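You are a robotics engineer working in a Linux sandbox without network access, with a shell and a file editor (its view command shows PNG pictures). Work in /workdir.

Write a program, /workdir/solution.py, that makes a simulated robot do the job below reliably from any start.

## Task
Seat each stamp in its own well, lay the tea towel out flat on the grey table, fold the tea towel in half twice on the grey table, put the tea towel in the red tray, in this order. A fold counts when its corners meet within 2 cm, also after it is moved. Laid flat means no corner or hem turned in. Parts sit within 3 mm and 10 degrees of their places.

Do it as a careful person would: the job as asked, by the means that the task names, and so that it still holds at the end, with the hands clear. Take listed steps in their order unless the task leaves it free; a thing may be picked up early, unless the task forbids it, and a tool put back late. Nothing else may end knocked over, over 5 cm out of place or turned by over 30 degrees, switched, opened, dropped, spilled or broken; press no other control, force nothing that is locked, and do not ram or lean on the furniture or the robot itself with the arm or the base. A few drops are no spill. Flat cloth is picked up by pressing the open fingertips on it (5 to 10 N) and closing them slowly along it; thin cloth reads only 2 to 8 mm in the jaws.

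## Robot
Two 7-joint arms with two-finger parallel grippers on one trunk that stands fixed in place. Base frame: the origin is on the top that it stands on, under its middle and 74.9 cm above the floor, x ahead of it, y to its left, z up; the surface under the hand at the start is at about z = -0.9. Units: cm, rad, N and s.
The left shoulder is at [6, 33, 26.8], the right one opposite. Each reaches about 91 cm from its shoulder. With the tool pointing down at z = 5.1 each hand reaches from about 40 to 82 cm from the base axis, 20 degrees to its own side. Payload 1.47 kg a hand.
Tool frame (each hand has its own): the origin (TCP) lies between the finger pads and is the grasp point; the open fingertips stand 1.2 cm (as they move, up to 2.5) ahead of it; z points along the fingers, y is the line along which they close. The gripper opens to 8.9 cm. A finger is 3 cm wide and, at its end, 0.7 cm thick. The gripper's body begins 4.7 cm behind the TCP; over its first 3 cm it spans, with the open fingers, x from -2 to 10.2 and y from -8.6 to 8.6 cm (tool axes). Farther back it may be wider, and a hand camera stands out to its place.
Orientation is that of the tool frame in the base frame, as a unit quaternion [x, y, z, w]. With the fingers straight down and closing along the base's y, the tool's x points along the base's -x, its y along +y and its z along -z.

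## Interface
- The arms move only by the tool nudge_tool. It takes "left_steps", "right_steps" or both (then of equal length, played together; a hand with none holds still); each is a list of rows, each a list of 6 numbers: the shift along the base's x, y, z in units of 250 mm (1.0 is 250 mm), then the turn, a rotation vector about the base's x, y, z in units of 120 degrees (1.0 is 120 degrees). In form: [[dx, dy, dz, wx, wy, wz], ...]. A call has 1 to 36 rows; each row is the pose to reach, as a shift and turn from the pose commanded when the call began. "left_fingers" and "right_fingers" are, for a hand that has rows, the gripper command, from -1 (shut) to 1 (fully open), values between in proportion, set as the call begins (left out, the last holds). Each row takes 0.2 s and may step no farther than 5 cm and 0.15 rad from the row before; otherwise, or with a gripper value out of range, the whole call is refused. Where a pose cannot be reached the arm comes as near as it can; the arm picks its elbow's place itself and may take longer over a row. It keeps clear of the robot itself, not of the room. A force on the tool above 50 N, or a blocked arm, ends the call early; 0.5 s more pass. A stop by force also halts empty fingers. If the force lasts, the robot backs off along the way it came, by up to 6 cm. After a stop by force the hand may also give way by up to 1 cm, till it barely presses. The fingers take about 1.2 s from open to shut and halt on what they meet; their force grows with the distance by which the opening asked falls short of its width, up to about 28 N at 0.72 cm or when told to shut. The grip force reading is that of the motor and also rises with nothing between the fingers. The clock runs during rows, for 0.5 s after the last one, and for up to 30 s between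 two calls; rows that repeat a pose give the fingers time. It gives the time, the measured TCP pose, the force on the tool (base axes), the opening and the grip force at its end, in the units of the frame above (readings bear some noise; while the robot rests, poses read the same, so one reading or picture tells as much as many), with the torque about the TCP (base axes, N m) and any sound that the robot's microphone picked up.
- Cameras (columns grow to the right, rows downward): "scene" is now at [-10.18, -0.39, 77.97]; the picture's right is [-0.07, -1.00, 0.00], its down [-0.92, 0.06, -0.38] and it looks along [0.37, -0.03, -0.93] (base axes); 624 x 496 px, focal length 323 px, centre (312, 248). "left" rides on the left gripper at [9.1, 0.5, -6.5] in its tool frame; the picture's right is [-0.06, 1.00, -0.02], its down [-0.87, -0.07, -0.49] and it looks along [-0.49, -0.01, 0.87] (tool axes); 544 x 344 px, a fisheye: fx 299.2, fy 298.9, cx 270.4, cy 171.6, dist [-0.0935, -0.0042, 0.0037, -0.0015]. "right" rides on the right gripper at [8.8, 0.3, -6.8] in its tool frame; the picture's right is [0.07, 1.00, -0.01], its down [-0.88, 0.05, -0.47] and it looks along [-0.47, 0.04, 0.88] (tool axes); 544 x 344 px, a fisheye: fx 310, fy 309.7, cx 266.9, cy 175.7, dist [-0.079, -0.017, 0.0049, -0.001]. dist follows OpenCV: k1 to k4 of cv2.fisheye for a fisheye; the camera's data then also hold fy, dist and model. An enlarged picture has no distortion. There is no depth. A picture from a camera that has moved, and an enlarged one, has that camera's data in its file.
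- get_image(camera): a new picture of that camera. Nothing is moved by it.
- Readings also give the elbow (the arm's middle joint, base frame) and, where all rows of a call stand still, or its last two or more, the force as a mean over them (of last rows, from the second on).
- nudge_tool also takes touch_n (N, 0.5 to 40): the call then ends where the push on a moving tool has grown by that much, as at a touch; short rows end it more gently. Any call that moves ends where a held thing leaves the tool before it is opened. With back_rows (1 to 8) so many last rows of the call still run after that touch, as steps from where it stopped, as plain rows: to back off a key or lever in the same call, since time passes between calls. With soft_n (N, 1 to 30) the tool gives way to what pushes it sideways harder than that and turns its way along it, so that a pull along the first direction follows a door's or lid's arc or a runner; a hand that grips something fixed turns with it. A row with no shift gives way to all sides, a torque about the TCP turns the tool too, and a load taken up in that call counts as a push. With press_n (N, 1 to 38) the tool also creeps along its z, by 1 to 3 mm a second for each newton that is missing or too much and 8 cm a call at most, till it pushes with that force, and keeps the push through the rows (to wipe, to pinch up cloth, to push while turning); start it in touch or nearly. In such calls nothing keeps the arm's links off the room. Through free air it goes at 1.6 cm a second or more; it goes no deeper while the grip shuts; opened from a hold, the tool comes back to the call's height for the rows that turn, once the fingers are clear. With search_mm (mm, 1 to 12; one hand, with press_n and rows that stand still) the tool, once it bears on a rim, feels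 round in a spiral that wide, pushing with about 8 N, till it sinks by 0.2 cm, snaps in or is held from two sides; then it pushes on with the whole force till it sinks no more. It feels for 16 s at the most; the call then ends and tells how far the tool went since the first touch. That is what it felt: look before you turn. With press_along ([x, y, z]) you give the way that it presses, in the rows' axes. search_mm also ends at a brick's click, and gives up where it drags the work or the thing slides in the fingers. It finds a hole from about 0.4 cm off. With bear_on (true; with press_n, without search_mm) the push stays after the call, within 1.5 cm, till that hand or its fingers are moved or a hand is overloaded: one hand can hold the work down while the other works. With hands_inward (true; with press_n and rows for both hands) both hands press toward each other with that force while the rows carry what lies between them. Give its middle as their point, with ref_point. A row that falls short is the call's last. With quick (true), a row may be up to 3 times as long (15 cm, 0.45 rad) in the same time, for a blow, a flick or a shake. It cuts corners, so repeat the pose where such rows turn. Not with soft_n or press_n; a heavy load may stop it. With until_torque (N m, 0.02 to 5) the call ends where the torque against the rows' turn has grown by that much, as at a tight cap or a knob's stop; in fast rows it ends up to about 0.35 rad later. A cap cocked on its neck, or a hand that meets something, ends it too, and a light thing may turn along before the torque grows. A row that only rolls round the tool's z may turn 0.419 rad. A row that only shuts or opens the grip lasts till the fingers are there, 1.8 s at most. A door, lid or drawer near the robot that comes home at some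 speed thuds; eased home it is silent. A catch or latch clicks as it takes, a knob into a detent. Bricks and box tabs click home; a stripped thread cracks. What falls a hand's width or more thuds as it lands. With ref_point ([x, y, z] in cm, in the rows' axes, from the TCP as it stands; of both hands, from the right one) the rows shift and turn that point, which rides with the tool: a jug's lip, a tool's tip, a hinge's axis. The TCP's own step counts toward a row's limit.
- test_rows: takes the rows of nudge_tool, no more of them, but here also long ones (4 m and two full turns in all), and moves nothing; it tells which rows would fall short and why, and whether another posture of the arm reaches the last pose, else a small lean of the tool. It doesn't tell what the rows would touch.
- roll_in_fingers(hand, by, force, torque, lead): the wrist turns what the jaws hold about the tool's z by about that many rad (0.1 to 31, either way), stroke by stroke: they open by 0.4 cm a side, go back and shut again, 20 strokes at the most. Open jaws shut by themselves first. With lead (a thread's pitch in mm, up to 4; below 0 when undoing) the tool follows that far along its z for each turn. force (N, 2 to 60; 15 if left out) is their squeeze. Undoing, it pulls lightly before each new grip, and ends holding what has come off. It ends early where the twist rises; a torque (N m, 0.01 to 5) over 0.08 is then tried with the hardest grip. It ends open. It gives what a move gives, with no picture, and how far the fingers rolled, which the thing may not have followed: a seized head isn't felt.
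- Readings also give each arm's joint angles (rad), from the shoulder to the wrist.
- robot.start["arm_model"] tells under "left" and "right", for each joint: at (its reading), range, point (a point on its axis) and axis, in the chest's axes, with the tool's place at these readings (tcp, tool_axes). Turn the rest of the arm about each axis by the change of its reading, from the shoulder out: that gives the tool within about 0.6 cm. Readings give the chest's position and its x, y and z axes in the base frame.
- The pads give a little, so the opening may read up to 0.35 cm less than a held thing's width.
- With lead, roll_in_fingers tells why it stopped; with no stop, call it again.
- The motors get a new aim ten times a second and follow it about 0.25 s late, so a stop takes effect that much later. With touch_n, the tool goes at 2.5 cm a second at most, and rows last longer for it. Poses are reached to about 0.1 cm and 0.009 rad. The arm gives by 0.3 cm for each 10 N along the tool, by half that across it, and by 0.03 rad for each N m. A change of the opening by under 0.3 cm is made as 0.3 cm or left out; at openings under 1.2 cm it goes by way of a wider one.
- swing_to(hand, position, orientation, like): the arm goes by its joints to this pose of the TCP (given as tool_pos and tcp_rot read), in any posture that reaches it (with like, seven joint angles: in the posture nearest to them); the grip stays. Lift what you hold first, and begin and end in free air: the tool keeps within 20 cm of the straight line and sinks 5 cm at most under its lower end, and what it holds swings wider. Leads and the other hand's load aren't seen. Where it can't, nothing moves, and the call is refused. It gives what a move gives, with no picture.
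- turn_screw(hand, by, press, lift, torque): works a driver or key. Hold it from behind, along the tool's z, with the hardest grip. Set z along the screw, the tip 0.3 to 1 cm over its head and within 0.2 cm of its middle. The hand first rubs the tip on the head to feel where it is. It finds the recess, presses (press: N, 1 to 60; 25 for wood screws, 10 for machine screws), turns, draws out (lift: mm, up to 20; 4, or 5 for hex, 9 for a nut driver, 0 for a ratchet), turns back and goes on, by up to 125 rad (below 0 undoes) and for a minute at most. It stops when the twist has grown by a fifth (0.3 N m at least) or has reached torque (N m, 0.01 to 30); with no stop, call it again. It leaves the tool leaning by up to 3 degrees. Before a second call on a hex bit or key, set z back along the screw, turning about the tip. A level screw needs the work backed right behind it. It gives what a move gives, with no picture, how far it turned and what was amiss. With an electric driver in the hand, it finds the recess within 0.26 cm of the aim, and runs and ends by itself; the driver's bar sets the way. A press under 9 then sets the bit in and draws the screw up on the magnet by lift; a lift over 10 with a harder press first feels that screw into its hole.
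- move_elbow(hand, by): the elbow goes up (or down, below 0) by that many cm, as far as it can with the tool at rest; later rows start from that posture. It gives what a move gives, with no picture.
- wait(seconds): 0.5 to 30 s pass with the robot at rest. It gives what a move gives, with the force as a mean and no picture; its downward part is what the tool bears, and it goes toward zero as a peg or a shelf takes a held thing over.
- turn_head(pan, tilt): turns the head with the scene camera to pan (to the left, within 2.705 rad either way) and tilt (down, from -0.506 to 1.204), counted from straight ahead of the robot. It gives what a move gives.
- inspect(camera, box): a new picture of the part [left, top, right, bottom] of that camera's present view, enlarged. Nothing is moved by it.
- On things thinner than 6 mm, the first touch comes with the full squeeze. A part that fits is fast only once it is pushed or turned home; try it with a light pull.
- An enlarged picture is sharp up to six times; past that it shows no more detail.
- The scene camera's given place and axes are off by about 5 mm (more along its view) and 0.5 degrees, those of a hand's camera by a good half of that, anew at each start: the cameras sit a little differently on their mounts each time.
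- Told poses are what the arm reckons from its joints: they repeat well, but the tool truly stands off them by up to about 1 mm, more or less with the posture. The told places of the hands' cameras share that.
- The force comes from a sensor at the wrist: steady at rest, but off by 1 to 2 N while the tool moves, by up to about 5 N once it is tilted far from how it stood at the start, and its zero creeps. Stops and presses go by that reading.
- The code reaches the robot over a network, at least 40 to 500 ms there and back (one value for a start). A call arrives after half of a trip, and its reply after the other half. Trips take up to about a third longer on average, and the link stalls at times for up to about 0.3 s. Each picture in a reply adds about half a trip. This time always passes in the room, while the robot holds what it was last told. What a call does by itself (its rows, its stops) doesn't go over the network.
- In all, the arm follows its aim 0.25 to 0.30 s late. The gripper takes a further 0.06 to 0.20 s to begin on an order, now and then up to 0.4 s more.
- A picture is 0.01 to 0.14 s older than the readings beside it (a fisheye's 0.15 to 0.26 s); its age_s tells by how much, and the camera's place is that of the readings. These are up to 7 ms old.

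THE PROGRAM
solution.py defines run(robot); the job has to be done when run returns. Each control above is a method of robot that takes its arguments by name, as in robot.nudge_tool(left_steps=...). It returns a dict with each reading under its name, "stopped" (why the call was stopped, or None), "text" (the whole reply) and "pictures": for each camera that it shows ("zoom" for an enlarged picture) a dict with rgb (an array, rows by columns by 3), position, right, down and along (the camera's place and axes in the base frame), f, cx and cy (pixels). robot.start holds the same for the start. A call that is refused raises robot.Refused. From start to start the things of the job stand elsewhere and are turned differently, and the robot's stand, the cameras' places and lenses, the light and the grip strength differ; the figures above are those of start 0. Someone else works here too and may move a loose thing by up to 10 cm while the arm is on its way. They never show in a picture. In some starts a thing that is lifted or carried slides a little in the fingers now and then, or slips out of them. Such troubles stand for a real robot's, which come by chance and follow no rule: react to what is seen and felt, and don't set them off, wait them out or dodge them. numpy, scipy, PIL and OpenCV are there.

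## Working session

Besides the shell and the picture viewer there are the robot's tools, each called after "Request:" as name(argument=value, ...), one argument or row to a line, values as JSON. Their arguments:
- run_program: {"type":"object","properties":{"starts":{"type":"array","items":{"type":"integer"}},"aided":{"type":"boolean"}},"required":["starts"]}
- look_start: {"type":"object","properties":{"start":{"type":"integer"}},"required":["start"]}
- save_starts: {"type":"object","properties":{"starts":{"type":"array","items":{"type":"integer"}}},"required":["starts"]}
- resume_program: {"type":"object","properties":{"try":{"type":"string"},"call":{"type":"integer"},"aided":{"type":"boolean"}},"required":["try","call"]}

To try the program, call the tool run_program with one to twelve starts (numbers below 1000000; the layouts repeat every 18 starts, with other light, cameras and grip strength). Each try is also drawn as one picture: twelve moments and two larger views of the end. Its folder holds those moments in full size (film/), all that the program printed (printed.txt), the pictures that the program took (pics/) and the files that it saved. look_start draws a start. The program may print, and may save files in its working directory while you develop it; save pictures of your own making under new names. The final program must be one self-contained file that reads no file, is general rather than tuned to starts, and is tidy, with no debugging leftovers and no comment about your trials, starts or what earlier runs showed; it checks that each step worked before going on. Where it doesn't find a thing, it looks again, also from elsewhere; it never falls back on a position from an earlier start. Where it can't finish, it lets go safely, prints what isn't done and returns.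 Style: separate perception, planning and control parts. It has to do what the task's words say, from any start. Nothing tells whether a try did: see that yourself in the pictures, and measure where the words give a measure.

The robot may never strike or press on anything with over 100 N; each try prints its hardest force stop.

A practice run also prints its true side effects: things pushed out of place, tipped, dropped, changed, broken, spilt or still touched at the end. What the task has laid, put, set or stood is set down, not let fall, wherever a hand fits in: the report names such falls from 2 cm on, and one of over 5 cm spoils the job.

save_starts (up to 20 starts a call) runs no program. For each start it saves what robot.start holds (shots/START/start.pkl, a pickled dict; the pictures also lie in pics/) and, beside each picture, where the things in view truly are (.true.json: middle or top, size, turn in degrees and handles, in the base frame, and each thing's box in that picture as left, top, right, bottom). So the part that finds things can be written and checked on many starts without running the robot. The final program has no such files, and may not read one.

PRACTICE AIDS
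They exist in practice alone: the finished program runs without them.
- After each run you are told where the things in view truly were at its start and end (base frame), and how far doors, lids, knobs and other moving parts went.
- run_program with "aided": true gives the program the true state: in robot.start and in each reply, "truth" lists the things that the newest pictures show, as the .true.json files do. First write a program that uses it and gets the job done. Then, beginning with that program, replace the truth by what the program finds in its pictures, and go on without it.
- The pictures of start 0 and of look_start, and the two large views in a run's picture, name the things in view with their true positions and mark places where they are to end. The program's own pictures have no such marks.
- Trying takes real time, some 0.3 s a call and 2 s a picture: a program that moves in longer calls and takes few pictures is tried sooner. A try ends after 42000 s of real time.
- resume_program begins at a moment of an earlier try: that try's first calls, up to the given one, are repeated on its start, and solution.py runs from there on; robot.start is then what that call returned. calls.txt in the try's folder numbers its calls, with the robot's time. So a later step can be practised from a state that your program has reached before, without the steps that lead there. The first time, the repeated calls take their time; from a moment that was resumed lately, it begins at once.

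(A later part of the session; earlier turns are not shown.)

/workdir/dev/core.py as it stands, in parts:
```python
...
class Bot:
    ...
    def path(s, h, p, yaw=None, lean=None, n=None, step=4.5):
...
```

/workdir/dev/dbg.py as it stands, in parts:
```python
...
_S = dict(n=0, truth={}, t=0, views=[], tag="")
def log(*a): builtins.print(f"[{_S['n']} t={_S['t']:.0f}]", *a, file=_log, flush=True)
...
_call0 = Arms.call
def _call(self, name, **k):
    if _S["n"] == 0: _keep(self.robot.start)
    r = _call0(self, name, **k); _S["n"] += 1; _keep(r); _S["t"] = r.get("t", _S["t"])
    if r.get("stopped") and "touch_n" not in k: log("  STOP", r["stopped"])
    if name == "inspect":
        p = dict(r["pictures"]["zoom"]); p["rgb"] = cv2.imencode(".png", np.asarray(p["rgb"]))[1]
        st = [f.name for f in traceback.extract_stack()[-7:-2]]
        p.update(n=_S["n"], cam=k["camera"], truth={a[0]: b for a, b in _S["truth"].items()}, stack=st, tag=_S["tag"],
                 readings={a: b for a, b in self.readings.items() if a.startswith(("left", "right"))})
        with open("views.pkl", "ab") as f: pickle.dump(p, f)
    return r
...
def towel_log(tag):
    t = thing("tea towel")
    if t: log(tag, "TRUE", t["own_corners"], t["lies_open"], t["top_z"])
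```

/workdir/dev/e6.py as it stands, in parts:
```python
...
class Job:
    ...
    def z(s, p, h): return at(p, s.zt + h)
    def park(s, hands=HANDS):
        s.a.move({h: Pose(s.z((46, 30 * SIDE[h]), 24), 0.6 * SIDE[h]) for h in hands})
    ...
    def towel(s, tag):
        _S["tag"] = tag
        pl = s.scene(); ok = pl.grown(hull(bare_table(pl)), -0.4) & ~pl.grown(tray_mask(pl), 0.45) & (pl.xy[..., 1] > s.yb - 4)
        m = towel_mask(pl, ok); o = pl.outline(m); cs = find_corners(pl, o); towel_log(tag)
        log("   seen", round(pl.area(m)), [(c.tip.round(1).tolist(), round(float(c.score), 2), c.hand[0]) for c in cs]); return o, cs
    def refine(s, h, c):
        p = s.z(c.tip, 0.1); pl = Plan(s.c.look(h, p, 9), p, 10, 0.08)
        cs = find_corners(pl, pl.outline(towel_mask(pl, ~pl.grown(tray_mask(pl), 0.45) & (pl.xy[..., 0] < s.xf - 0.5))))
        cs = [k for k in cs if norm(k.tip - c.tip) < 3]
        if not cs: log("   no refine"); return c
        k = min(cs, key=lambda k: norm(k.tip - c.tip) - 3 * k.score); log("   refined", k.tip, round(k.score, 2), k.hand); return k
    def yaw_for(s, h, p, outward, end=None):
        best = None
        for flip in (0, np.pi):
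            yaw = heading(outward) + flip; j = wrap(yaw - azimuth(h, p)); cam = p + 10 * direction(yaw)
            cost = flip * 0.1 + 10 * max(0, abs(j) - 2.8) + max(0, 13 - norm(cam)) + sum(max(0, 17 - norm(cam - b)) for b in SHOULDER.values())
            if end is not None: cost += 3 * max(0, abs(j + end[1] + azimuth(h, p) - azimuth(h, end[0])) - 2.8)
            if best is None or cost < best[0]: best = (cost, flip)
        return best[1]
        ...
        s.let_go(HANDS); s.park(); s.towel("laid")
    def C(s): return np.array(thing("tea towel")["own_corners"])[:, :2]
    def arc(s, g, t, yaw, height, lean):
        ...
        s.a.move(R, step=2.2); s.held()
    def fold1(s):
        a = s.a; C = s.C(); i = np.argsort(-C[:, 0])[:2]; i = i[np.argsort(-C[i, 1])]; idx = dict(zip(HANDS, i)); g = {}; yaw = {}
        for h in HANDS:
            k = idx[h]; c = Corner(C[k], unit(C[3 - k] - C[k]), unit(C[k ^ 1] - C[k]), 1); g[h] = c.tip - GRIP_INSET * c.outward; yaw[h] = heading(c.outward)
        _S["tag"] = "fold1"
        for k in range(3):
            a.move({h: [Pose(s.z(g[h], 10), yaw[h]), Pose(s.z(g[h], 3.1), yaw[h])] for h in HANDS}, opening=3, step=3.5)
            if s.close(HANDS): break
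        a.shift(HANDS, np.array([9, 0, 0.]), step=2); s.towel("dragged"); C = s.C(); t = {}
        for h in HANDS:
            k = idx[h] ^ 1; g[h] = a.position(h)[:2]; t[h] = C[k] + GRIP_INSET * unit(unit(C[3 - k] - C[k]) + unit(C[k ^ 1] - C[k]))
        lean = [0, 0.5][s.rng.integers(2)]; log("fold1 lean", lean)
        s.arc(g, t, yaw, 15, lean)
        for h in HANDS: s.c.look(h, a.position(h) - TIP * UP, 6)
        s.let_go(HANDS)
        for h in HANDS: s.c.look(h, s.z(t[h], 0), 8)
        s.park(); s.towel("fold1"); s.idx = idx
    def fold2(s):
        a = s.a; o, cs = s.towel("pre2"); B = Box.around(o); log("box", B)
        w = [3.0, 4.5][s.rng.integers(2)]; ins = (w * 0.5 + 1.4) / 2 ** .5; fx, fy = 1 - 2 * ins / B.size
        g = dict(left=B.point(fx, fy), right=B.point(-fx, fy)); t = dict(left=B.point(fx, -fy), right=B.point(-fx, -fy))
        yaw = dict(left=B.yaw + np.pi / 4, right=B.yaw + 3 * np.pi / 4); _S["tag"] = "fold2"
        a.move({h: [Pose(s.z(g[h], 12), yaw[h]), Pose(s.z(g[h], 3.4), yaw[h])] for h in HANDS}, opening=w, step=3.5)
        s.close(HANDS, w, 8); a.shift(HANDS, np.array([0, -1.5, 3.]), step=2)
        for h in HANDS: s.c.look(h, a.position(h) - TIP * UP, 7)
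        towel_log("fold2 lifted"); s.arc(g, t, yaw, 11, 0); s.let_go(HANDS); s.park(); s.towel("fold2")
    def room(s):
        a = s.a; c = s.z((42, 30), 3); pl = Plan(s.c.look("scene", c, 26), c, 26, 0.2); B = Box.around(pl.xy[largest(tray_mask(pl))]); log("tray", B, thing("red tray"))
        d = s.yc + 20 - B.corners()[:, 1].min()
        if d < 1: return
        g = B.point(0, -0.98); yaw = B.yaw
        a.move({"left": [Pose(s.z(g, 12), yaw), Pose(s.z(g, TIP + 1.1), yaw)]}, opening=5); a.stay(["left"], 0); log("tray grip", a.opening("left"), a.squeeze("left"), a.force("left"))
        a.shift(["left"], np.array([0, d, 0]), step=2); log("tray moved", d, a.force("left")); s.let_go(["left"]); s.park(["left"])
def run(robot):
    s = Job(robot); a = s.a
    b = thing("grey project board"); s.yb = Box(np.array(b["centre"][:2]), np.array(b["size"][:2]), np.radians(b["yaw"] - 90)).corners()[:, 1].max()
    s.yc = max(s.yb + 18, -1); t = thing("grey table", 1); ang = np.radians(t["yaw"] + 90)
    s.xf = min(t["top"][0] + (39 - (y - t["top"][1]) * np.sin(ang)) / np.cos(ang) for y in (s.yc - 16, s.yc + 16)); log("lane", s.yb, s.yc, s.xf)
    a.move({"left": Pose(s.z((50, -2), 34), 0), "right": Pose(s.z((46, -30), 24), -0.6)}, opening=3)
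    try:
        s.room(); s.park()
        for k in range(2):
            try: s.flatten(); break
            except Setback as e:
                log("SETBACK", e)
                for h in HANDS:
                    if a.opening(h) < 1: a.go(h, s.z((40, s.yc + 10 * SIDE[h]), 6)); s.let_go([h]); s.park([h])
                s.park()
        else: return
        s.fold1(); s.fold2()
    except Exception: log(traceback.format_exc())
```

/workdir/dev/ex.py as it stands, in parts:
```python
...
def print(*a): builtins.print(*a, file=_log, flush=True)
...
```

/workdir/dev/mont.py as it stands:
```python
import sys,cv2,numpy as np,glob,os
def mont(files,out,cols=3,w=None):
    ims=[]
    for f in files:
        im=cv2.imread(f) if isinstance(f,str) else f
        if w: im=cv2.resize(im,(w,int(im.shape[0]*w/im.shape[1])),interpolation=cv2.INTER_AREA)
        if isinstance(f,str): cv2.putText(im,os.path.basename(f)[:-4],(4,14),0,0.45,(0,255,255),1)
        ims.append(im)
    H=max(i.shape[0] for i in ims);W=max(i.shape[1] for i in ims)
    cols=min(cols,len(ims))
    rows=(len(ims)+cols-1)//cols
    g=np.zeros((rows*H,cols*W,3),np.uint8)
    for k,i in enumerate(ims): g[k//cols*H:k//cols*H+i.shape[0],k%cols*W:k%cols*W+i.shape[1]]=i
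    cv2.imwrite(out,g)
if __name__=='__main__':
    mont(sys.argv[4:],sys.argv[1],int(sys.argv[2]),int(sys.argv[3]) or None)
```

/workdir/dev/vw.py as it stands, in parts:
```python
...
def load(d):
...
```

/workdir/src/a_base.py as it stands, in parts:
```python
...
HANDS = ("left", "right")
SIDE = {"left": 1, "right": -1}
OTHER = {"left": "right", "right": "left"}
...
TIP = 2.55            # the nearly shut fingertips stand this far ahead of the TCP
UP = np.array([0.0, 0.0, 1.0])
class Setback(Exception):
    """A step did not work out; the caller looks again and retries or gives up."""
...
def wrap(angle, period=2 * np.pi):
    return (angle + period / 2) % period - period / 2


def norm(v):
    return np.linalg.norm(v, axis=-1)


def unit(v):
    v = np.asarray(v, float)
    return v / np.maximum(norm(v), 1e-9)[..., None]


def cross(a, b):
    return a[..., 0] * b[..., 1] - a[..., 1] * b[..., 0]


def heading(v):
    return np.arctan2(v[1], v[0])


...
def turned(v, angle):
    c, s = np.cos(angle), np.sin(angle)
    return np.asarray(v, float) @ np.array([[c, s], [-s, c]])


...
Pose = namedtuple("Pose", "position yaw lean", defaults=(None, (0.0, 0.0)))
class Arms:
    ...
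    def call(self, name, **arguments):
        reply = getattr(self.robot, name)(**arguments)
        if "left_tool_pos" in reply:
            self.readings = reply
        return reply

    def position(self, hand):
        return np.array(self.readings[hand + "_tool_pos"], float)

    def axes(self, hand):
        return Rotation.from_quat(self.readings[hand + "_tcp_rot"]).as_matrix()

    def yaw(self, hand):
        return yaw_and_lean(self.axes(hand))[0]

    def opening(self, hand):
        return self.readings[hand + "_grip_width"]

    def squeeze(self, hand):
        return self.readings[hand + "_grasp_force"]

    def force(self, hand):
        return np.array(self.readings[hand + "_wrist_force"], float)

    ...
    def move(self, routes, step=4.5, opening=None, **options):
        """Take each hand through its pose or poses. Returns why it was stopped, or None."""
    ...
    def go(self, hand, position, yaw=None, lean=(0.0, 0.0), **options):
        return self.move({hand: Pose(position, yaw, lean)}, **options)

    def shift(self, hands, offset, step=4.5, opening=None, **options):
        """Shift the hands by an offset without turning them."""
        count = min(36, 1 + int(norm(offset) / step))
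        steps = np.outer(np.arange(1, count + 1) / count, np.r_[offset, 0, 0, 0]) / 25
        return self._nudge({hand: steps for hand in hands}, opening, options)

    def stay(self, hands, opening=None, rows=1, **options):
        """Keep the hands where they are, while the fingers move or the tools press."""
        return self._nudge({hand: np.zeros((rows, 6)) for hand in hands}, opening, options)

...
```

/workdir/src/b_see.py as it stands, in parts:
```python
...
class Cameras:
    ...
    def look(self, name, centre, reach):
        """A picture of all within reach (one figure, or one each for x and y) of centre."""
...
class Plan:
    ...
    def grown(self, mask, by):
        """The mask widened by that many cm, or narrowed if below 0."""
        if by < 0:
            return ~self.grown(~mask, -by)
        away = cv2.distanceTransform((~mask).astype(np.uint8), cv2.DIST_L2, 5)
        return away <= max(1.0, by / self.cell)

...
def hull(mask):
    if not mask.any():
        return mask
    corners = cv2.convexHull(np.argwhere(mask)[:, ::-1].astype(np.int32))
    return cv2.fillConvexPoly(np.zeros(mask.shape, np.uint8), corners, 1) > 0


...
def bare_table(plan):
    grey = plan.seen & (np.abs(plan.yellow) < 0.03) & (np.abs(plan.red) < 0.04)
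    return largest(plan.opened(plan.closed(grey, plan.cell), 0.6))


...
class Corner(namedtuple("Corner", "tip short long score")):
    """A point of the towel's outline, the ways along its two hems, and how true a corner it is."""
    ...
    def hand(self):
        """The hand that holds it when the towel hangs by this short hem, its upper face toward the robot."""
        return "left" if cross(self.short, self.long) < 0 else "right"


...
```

View /workdir/out/m.png

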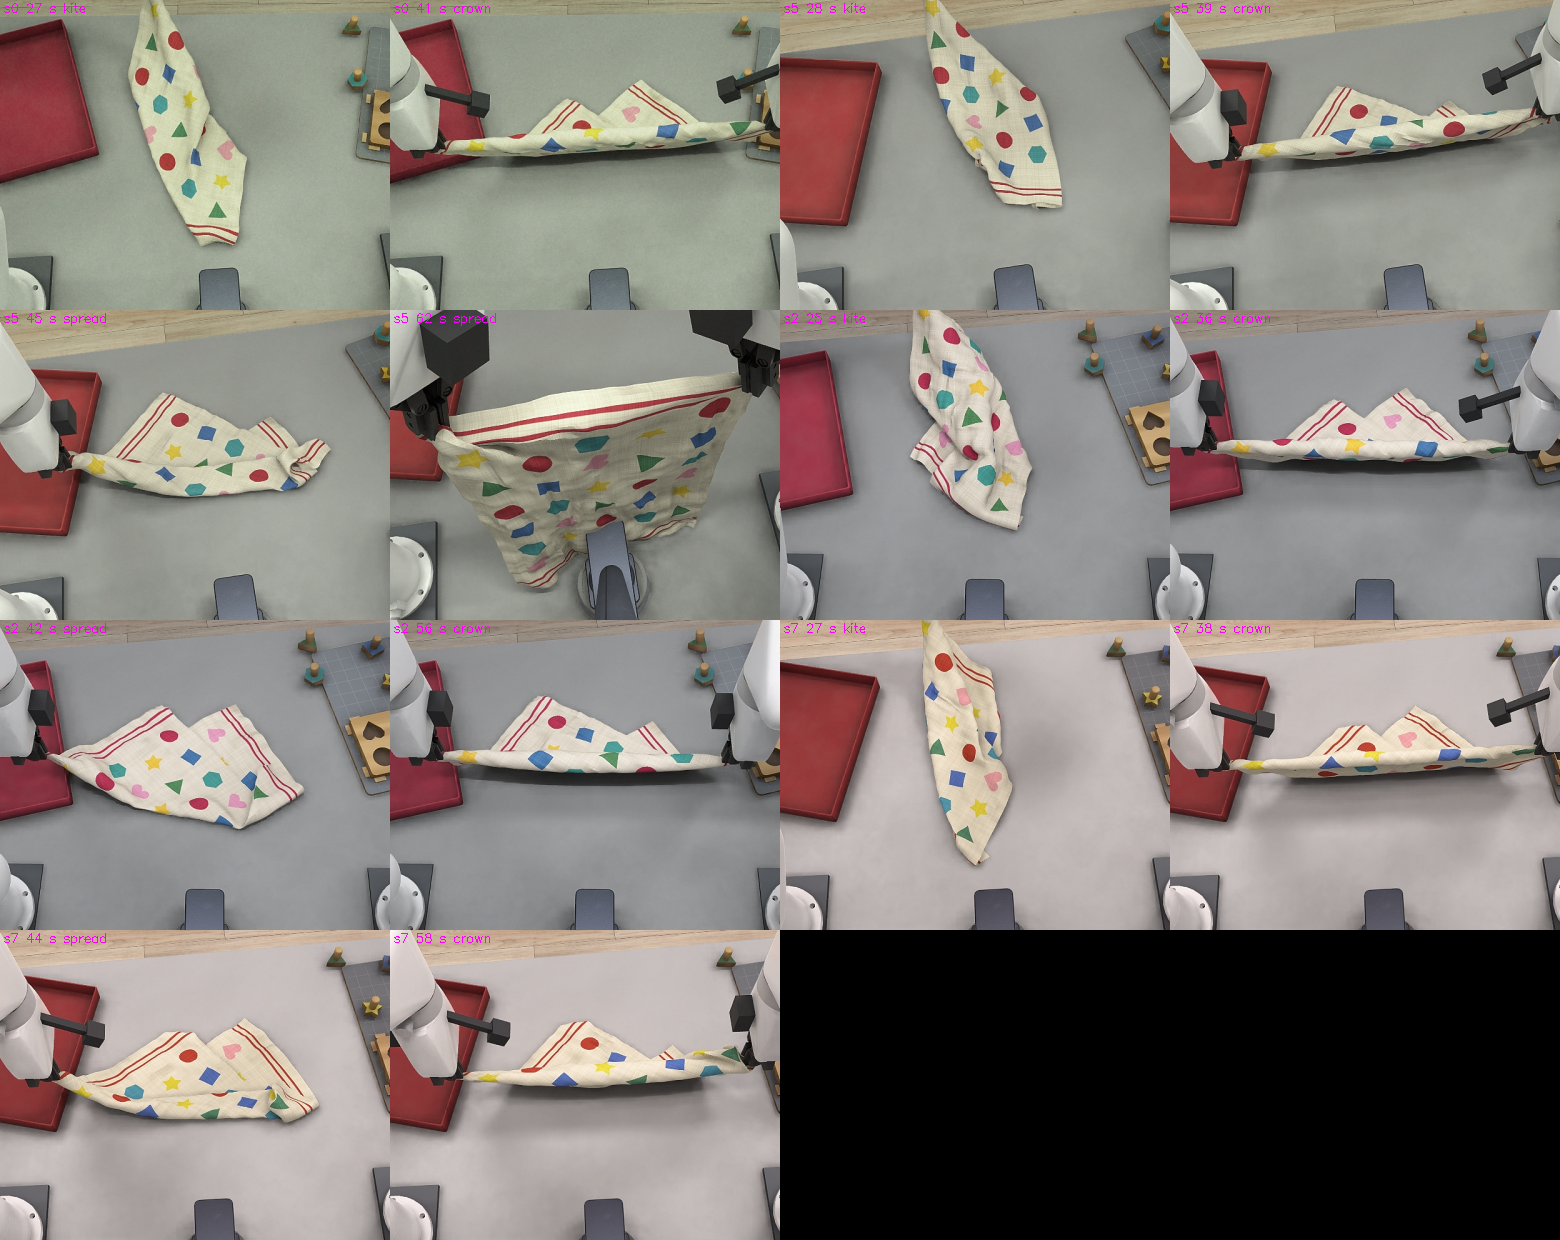

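```bash
cd /workdir && sed -n 28,34p runs/010_start2/calls.txt | cut -c1-300; python3 - <<'E'
import sys;sys.path.insert(0,'dev')
from vw import *
for p in load('runs/010_start2')[:12]:
    r=p['readings'];print(p['n'],p['tag'],r['right_tool_pos'],r['right_elbow'],r['right_joint angles'],'|',r['left_tool_pos'],r['left_elbow'])
E
ls runs/010_start2/film
```

```text
28 53.3 s nudge_tool
29 54.4 s nudge_tool
30 60.0 s nudge_tool
31 61.8 s nudge_tool
32 64.5 s nudge_tool
33 68.3 s nudge_tool
34 71.6 s nudge_tool
6  [46.01, -29.95, 23.6] [4.31, -29.7, 56.3] [-0.422, -0.257, 0.463, 2.257, 0.122, 1.122, 0.572] | [50.02, -2.05, 33.56] [16.91, 24.39, 53.11]
14 heap [46.01, -29.97, 23.64] [4.1, -29.59, 56.29] [-0.422, -0.265, 0.456, 2.265, 0.136, 1.112, 0.562] | [45.98, 29.98, 23.64] [4.5, 34.89, 56.48]
17 heap [46.0, -29.97, 23.62] [4.1, -29.59, 56.29] [-0.421, -0.265, 0.457, 2.265, 0.136, 1.112, 0.564] | [30.61, -5.85, 12.57] [10.61, 25.99, 55.4]
25 kite [46.01, -29.97, 23.62] [4.1, -29.59, 56.29] [-0.421, -0.265, 0.456, 2.265, 0.136, 1.112, 0.564] | [59.98, 12.16, 13.54] [22.2, 26.29, 50.89]
27 kite [21.25, -4.04, 12.56] [-5.31, -31.5, 54.3] [0.225, -0.487, 0.874, 2.667, 0.492, 0.867, 0.171] | [60.0, 12.17, 13.56] [22.2, 26.29, 50.89]
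36 crown [29.06, -21.95, 11.6] [-6.19, -36.29, 53.69] [0.325, -0.614, 0.143, 2.925, 0.105, 0.827, -1.208] | [29.0, 26.38, 11.54] [-7.7, 38.61, 52.59]
42 spread [45.97, -29.97, 23.62] [4.21, -31.3, 56.51] [-0.204, -0.241, 0.257, 2.262, 0.073, 1.114, 0.618] | [29.04, 26.41, 11.57] [-7.6, 38.61, 52.7]
44 spread [28.67, -14.67, 12.54] [-7.79, -28.4, 52.8] [-0.063, -0.621, 0.777, 2.772, 0.534, 0.92, 1.904] | [29.04, 26.4, 11.57] [-7.6, 38.61, 52.7]
56 crown [29.05, -21.02, 11.53] [-8.81, -29.41, 52.29] [-0.045, -0.679, 0.588, 2.899, 0.468, 0.887, 1.7] | [29.03, 25.32, 11.53] [-7.4, 38.1, 52.91]
61 spread [45.99, -29.89, 23.58] [4.2, -31.58, 56.49] [-0.147, -0.239, 0.211, 2.265, 0.049, 1.108, 0.637] | [29.06, 25.35, 11.55] [-7.3, 38.11, 52.92]
63 spread [29.22, -13.75, 12.68] [-6.2, -29.3, 53.69] [-0.017, -0.559, 0.737, 2.749, 0.476, 0.883, 2.14] | [29.06, 25.34, 11.55] [-7.3, 38.11, 52.92]
72 spread [28.53, -13.55, 12.54] [-6.59, -29.69, 53.6] [0.012, -0.572, 0.728, 2.763, 0.487, 0.887, 2.047] | [29.06, 25.34, 11.55] [-7.3, 38.11, 52.92]
00_0s.png
01_12s.png
02_41s.png
03_60s.png
04_82s.png
05_108s.png
06_132s.png
07_167s.png
08_200s.png
09_235s.png
10_299s.png
11_354s.png
```

View /workdir/runs/010_start2/film.png

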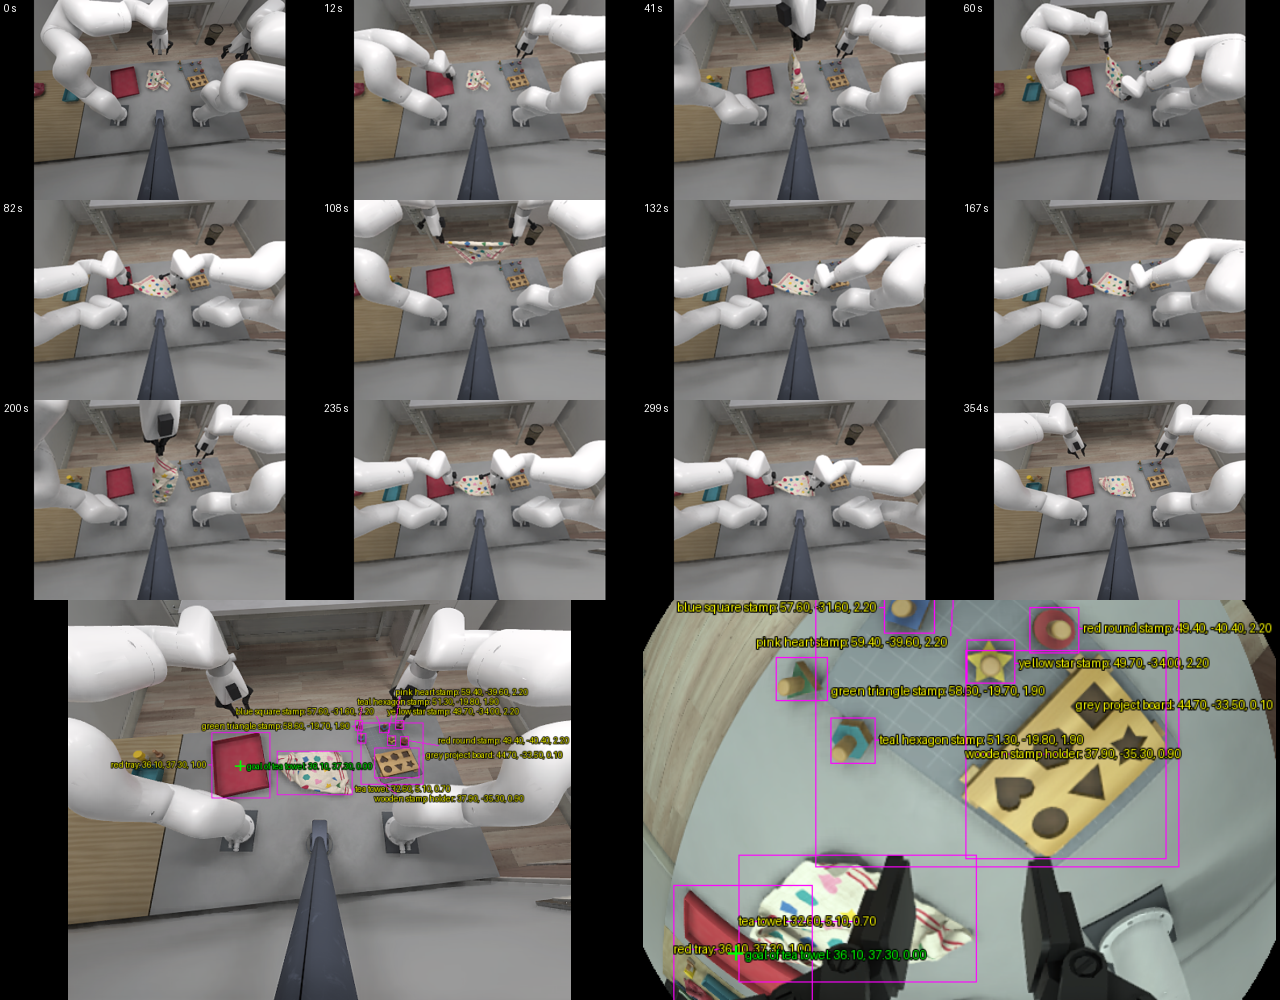

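```bash
cd /workdir
python3 - <<'E'
import re
s=open('src/b_see.py').read()
s=s.replace('''        """The hand that holds it when the towel hangs by this short hem, its upper face toward the robot."""
        return "left" if cross(self.short, self.long) < 0 else "right"''','''        """The hand on whose side it lies once its short hem is the one nearest to the robot."""
        return "left" if cross(self.short, self.long) > 0 else "right"''')
open('src/b_see.py','w').write(s)
s=open('dev/dbg.py').read()
s=s.replace('''    r = _call0(self, name, **k);''','''    before = {a: b for a, b in self.readings.items() if a.startswith(("left", "right"))}
    r = _call0(self, name, **k)
    if "left_tool_pos" in r:
        with open("moves.pkl", "ab") as f: pickle.dump(dict(n=_S["n"] + 1, name=name, args=k, before=before, after={a: b for a, b in r.items() if a.startswith(("left", "right", "t", "stopped")) and a != "truth"}), f)
   ''')
open('dev/dbg.py','w').write(s)
s=open('dev/e6.py').read()
i=s.index('    def yaw_for'); j=s.index('    def C(s)')
new='''    def posture(s, h):
        a = s.a; q = np.array(a.readings[h + "_joint angles"]); t = q[0] + q[2]; q[0], q[2] = t + 0.5, -0.5; t0 = _S["t"]
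        a.call("swing_to", hand=h, position=a.position(h).tolist(), orientation=list(a.readings[h + "_tcp_rot"]), like=q.tolist())
        log("posture", h, q, a.readings[h + "_joint angles"], _S["t"] - t0)
    def close(s, hands, w, note=""):
        a = s.a; t0 = _S["t"]; press = [6, 10][s.rng.integers(2)]; slow = s.rng.integers(2); soft = s.rng.random() < 0.3
        a.stay(hands, rows=4, press_n=press)
        tq = lambda: [round(float(a.axes(h)[:, 0] @ a.readings[h + "_ft_torque"]) * 100 / max(1, a.force(h)[2]), 1) for h in hands]
        T0 = tq()
        if soft: a.stay(hands, rows=4, press_n=press, soft_n=2)
        T1 = tq(); F0 = [a.force(h)[2] for h in hands]; z0 = [round(a.position(h)[2] - s.zt, 2) for h in hands]
        for x in np.linspace(w, 1.25, 5 if slow else 2)[1:]: a.stay(hands, x, press_n=press)
        F1 = [a.force(h)[2] for h in hands]
        a.stay(hands, 0.5); a.shift(hands, 0.2 * UP, opening=0); a.stay(hands, 0, 2)
        r = [(a.opening(h), a.squeeze(h)) for h in hands]
        a.shift(hands, 2.5 * UP, step=1.5)
        for i, h in enumerate(hands): log("PINCH", _S["tag"], note or "bis", "w", w, "p", press, "slow", slow, "soft", int(soft), h[0], "off", T0[i], T1[i], "F", F0[i], F1[i], "z0", z0[i], "closed", *r[i], "lifted", a.opening(h), a.squeeze(h), "dt", round(_S["t"] - t0, 1))
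        return all(a.opening(h) > 0.04 for h in hands)
    def take(s, h, c):
        a = s.a
        for k in range(4):
            w = [4.5, 6][s.rng.integers(2)]; inset = w / 2 + 0.9
            a.go(h, s.z(c.tip - inset * c.outward, 13), heading(-c.outward), opening=w)
            c = s.refine(h, c)
            a.go(h, s.z(c.tip - inset * c.outward, 3.0), heading(-c.outward), step=3)
            if s.close([h], w): return c
        raise Setback("no grip")
    def held(s, hands=HANDS):
        if not all(s.a.opening(h) > 0.04 for h in hands): raise Setback("lost " + str([s.a.opening(h) for h in hands]))
    def pair(s, x, h, span, inward, lean=0.0):
        return {k: Pose(s.z((x, s.yc + SIDE[k] * span / 2), h), -SIDE[k] * inward, (lean, 0)) for k in HANDS}
    def route(s, *pairs, **k): return s.a.move({h: [p[h] for p in pairs] for h in HANDS}, **k)
    def stretch(s, x, h, inward, most, lean=0.0):
        a = s.a
        a.move({k: Pose(s.z(a.position(k), 16)) for k in HANDS}, step=3.5); d = max(a.span(), 23)
        u = (a.position("left") - a.position("right"))[:2]; m = (a.position("left") + a.position("right"))[:2] / 2
        half = wrap(np.pi / 2 - heading(u)) / 2; m = (m + (x + 8, s.yc)) / 2
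        mid = {k: Pose(s.z(m + SIDE[k] * turned(unit(u), half) * d / 2, (16 + h) / 2), -half - SIDE[k] * inward) for k in HANDS}
        s.route(mid, s.pair(x, h, d, inward, lean), step=3.5); s.held()
        st = s.route(s.pair(x, h, most, inward, lean), step=0.3, touch_n=3)
        log("stretch", round(d, 1), "->", round(a.span(), 1), a.force("left"), a.force("right"), bool(st)); s.held(); return a.span()
    def let_go(s, hands, w=5):
        s.a.stay(hands, w); s.a.shift(hands, 10 * UP, step=3)
    def flatten(s):
        a = s.a
        o, cs = s.towel("heap"); c = max(cs, key=lambda c: min(c.score, 0.88) - 0.001 * c.tip[0]); H = c.hand; O = OTHER[H]; sg = SIDE[H]
        s.take(H, c)
        a.move({H: [Pose(s.z((26, s.yc), 25)), Pose(s.z((18, s.yc - 4 * sg), 55), -2.0 * sg)]}, step=4); s.held([H]); a.stay([H], rows=3)
        a.go(H, s.z((58, s.yc + 12 * sg), 22), -2.2 * sg, step=3)
        for k in range(3):
            s.held([H]); o, cs = s.towel("kite" if k == 0 else "spread"); p = a.position(H)
            good = [c for c in cs if c.score > 0.84 and c.hand == O and 19 < norm(s.z(c.tip, TIP) - p) < 31 and k > 0]
            if good:
                s.take(O, max(good, key=lambda c: c.score))
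                span = s.stretch(46, 45, 0.6, 52)
                if span < 31: break
            else:
                far = o[norm(o - p[:2]).argmax()]; u = unit(p[:2] - far)
                c = min(cs, key=lambda c: norm(c.tip - far) - 5 * c.score)
                if norm(c.tip - far) > 5: c = Corner(far, turned(u, .7), turned(u, -.7), 0)
                s.take(O, c)
                span = s.stretch(36, 35, np.pi / 2, 56, -0.2)
            span -= 2.5
            s.route(s.pair(27, 35, span, np.pi / 2, -0.5), step=2); a.stay(HANDS, rows=4); s.c.look("scene", s.z((30, 0), 15), 25); towel_log("crown hang")
            s.route(s.pair(36, 24, span, np.pi / 2, -0.3), s.pair(57, 12, span, np.pi / 2), step=2.5); s.held()
            s.c.look("scene", s.z((40, 0), 0), 28); towel_log("crown")
            a.go(O, s.z((s.xf - 7, s.yc - 13 * sg), 5), step=3); s.let_go([O]); s.park([O])
        else: raise Setback("no partner")
        xe = s.xf - 42.5; span -= 0.7; _S["tag"] = "hang"
        s.route(s.pair(s.xf + 2, 44, span, np.pi / 4, 0.3), s.pair(s.xf + 2, 38, span, np.pi / 4, 0.3), step=2); s.held(); s.c.look("scene", s.z((52, 0), 10), 25); towel_log("hang")
        s.route(s.pair(xe + 14, 10, span, np.pi / 4), s.pair(xe + 3, 4.2, span, np.pi / 4), s.pair(xe, 3.1, span, np.pi / 4), step=2.2); s.held()
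        s.let_go(HANDS); s.route(s.pair(36, 20, 30, 0)); s.park(); s.towel("laid")
    def far_pinch(s, kind, w):
        a = s.a; C = s.C(); i = np.argsort(-C[:, 0])[:2]; i = i[np.argsort(-C[i, 1])]; s.idx = dict(zip(HANDS, i)); g = {}; yaw = {}; s.ins = {}
        for h in HANDS:
            k = s.idx[h]; c = Corner(C[k], unit(C[3 - k] - C[k]), unit(C[k ^ 1] - C[k]), 1); e = w / 2 + 0.9
            s.ins = dict(bis=(e * .707, e * .707), hemA=(1.7, e), hemB=(e, 1.7), across=((e + .6) * .707,) * 2)[kind]
            g[h] = c.tip + s.ins[0] * c.short + s.ins[1] * c.long
            yaw[h] = dict(bis=heading(c.outward), hemA=heading(-c.short), hemB=heading(-c.long), across=heading(c.long - c.short))[kind]
        a.move({h: [Pose(s.z(g[h], 10), yaw[h]), Pose(s.z(g[h], 3.0), yaw[h])] for h in HANDS}, opening=w, step=3.5); s.g, s.yaw = g, yaw
        return s.close(HANDS, w, kind)
    def study(s):
        a = s.a
        for kind in s.rng.permutation(["bis", "hemA", "hemB", "across"]):
            w = [3.5, 4.5, 6][s.rng.integers(3)]; _S["tag"] = "study"; s.far_pinch(kind, w); _S["tag"] = f"study {kind} {w}"
            s.c.look("left", a.position("left") - TIP * UP, 7)
            a.shift(HANDS, np.array([0.0, 0, -2.3]), step=1.5); s.let_go(HANDS, w + 0.5); s.c.look("left", s.z(s.g["left"], 0), 8); towel_log("after " + kind)
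'''
s=s[:i]+new+s[j:]
i=s.index('    def fold1'); j=s.index('        lean = [0, 0.5]')
s=s[:i]+'''    def fold1(s):
        a = s.a; _S["tag"] = "fold1"; kind = ["bis", "hemA", "hemB"][s.rng.integers(3)]
        for w in (4.5, 6, 6):
            if s.far_pinch(kind, w): break
            a.shift(HANDS, -2.3 * UP); s.let_go(HANDS); s.c.look("left", s.z(s.g["left"], 0), 8)
        a.shift(HANDS, np.array([10, 0, 0.]), step=2); s.towel("dragged"); C = s.C(); t = {}; g = {}; idx = s.idx; yaw = s.yaw
        for h in HANDS:
            k = idx[h] ^ 1; g[h] = a.position(h)[:2]; t[h] = C[k] + s.ins[0] * unit(C[3 - k] - C[k]) + s.ins[1] * unit(C[k ^ 1] - C[k])
        _S["tag"] = f"fold1 {kind} {w}"
'''+s[j:]
s=s.replace('w = [3.0, 4.5][s.rng.integers(2)]; ins','w = [4.5, 6][s.rng.integers(2)]; ins').replace('s.close(HANDS, w, 8)','s.close(HANDS, w)')
s=s.replace('s.room(); s.park()','s.room(); s.park(); [s.posture(h) for h in HANDS]').replace('s.fold1(); s.fold2()','s.study(); s.fold1(); s.fold2()')
s=s.replace('ok = pl.grown(hull(bare_table(pl)), -0.4) &','s.tm = s.tm if hasattr(s, "tm") else pl.grown(hull(bare_table(pl)), -0.4); ok = s.tm &')
s=s.replace('s.yc = max(s.yb + 18, -1)','s.yc = max(s.yb + 17, 0)')
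open('dev/e7.py','w').write(s)
E
cat src/a_base.py src/b_see.py dev/dbg.py dev/e7.py > solution.py && python3 -c "
import ast;ast.parse(open('solution.py').read())"; sed -n 12,22p dev/dbg.py | cut -c1-150
```

```text
    return T.get((name, bool(top))) or T.get((name, not top))
_call0 = Arms.call
def _call(self, name, **k):
    if _S["n"] == 0: _keep(self.robot.start)
    before = {a: b for a, b in self.readings.items() if a.startswith(("left", "right"))}
    r = _call0(self, name, **k)
    if "left_tool_pos" in r:
        with open("moves.pkl", "ab") as f: pickle.dump(dict(n=_S["n"] + 1, name=name, args=k, before=before, after={a: b for a, b in r.items() if a.st
    _S["n"] += 1; _keep(r); _S["t"] = r.get("t", _S["t"])
    if r.get("stopped") and "touch_n" not in k: log("  STOP", r["stopped"])
    if name == "inspect":
```

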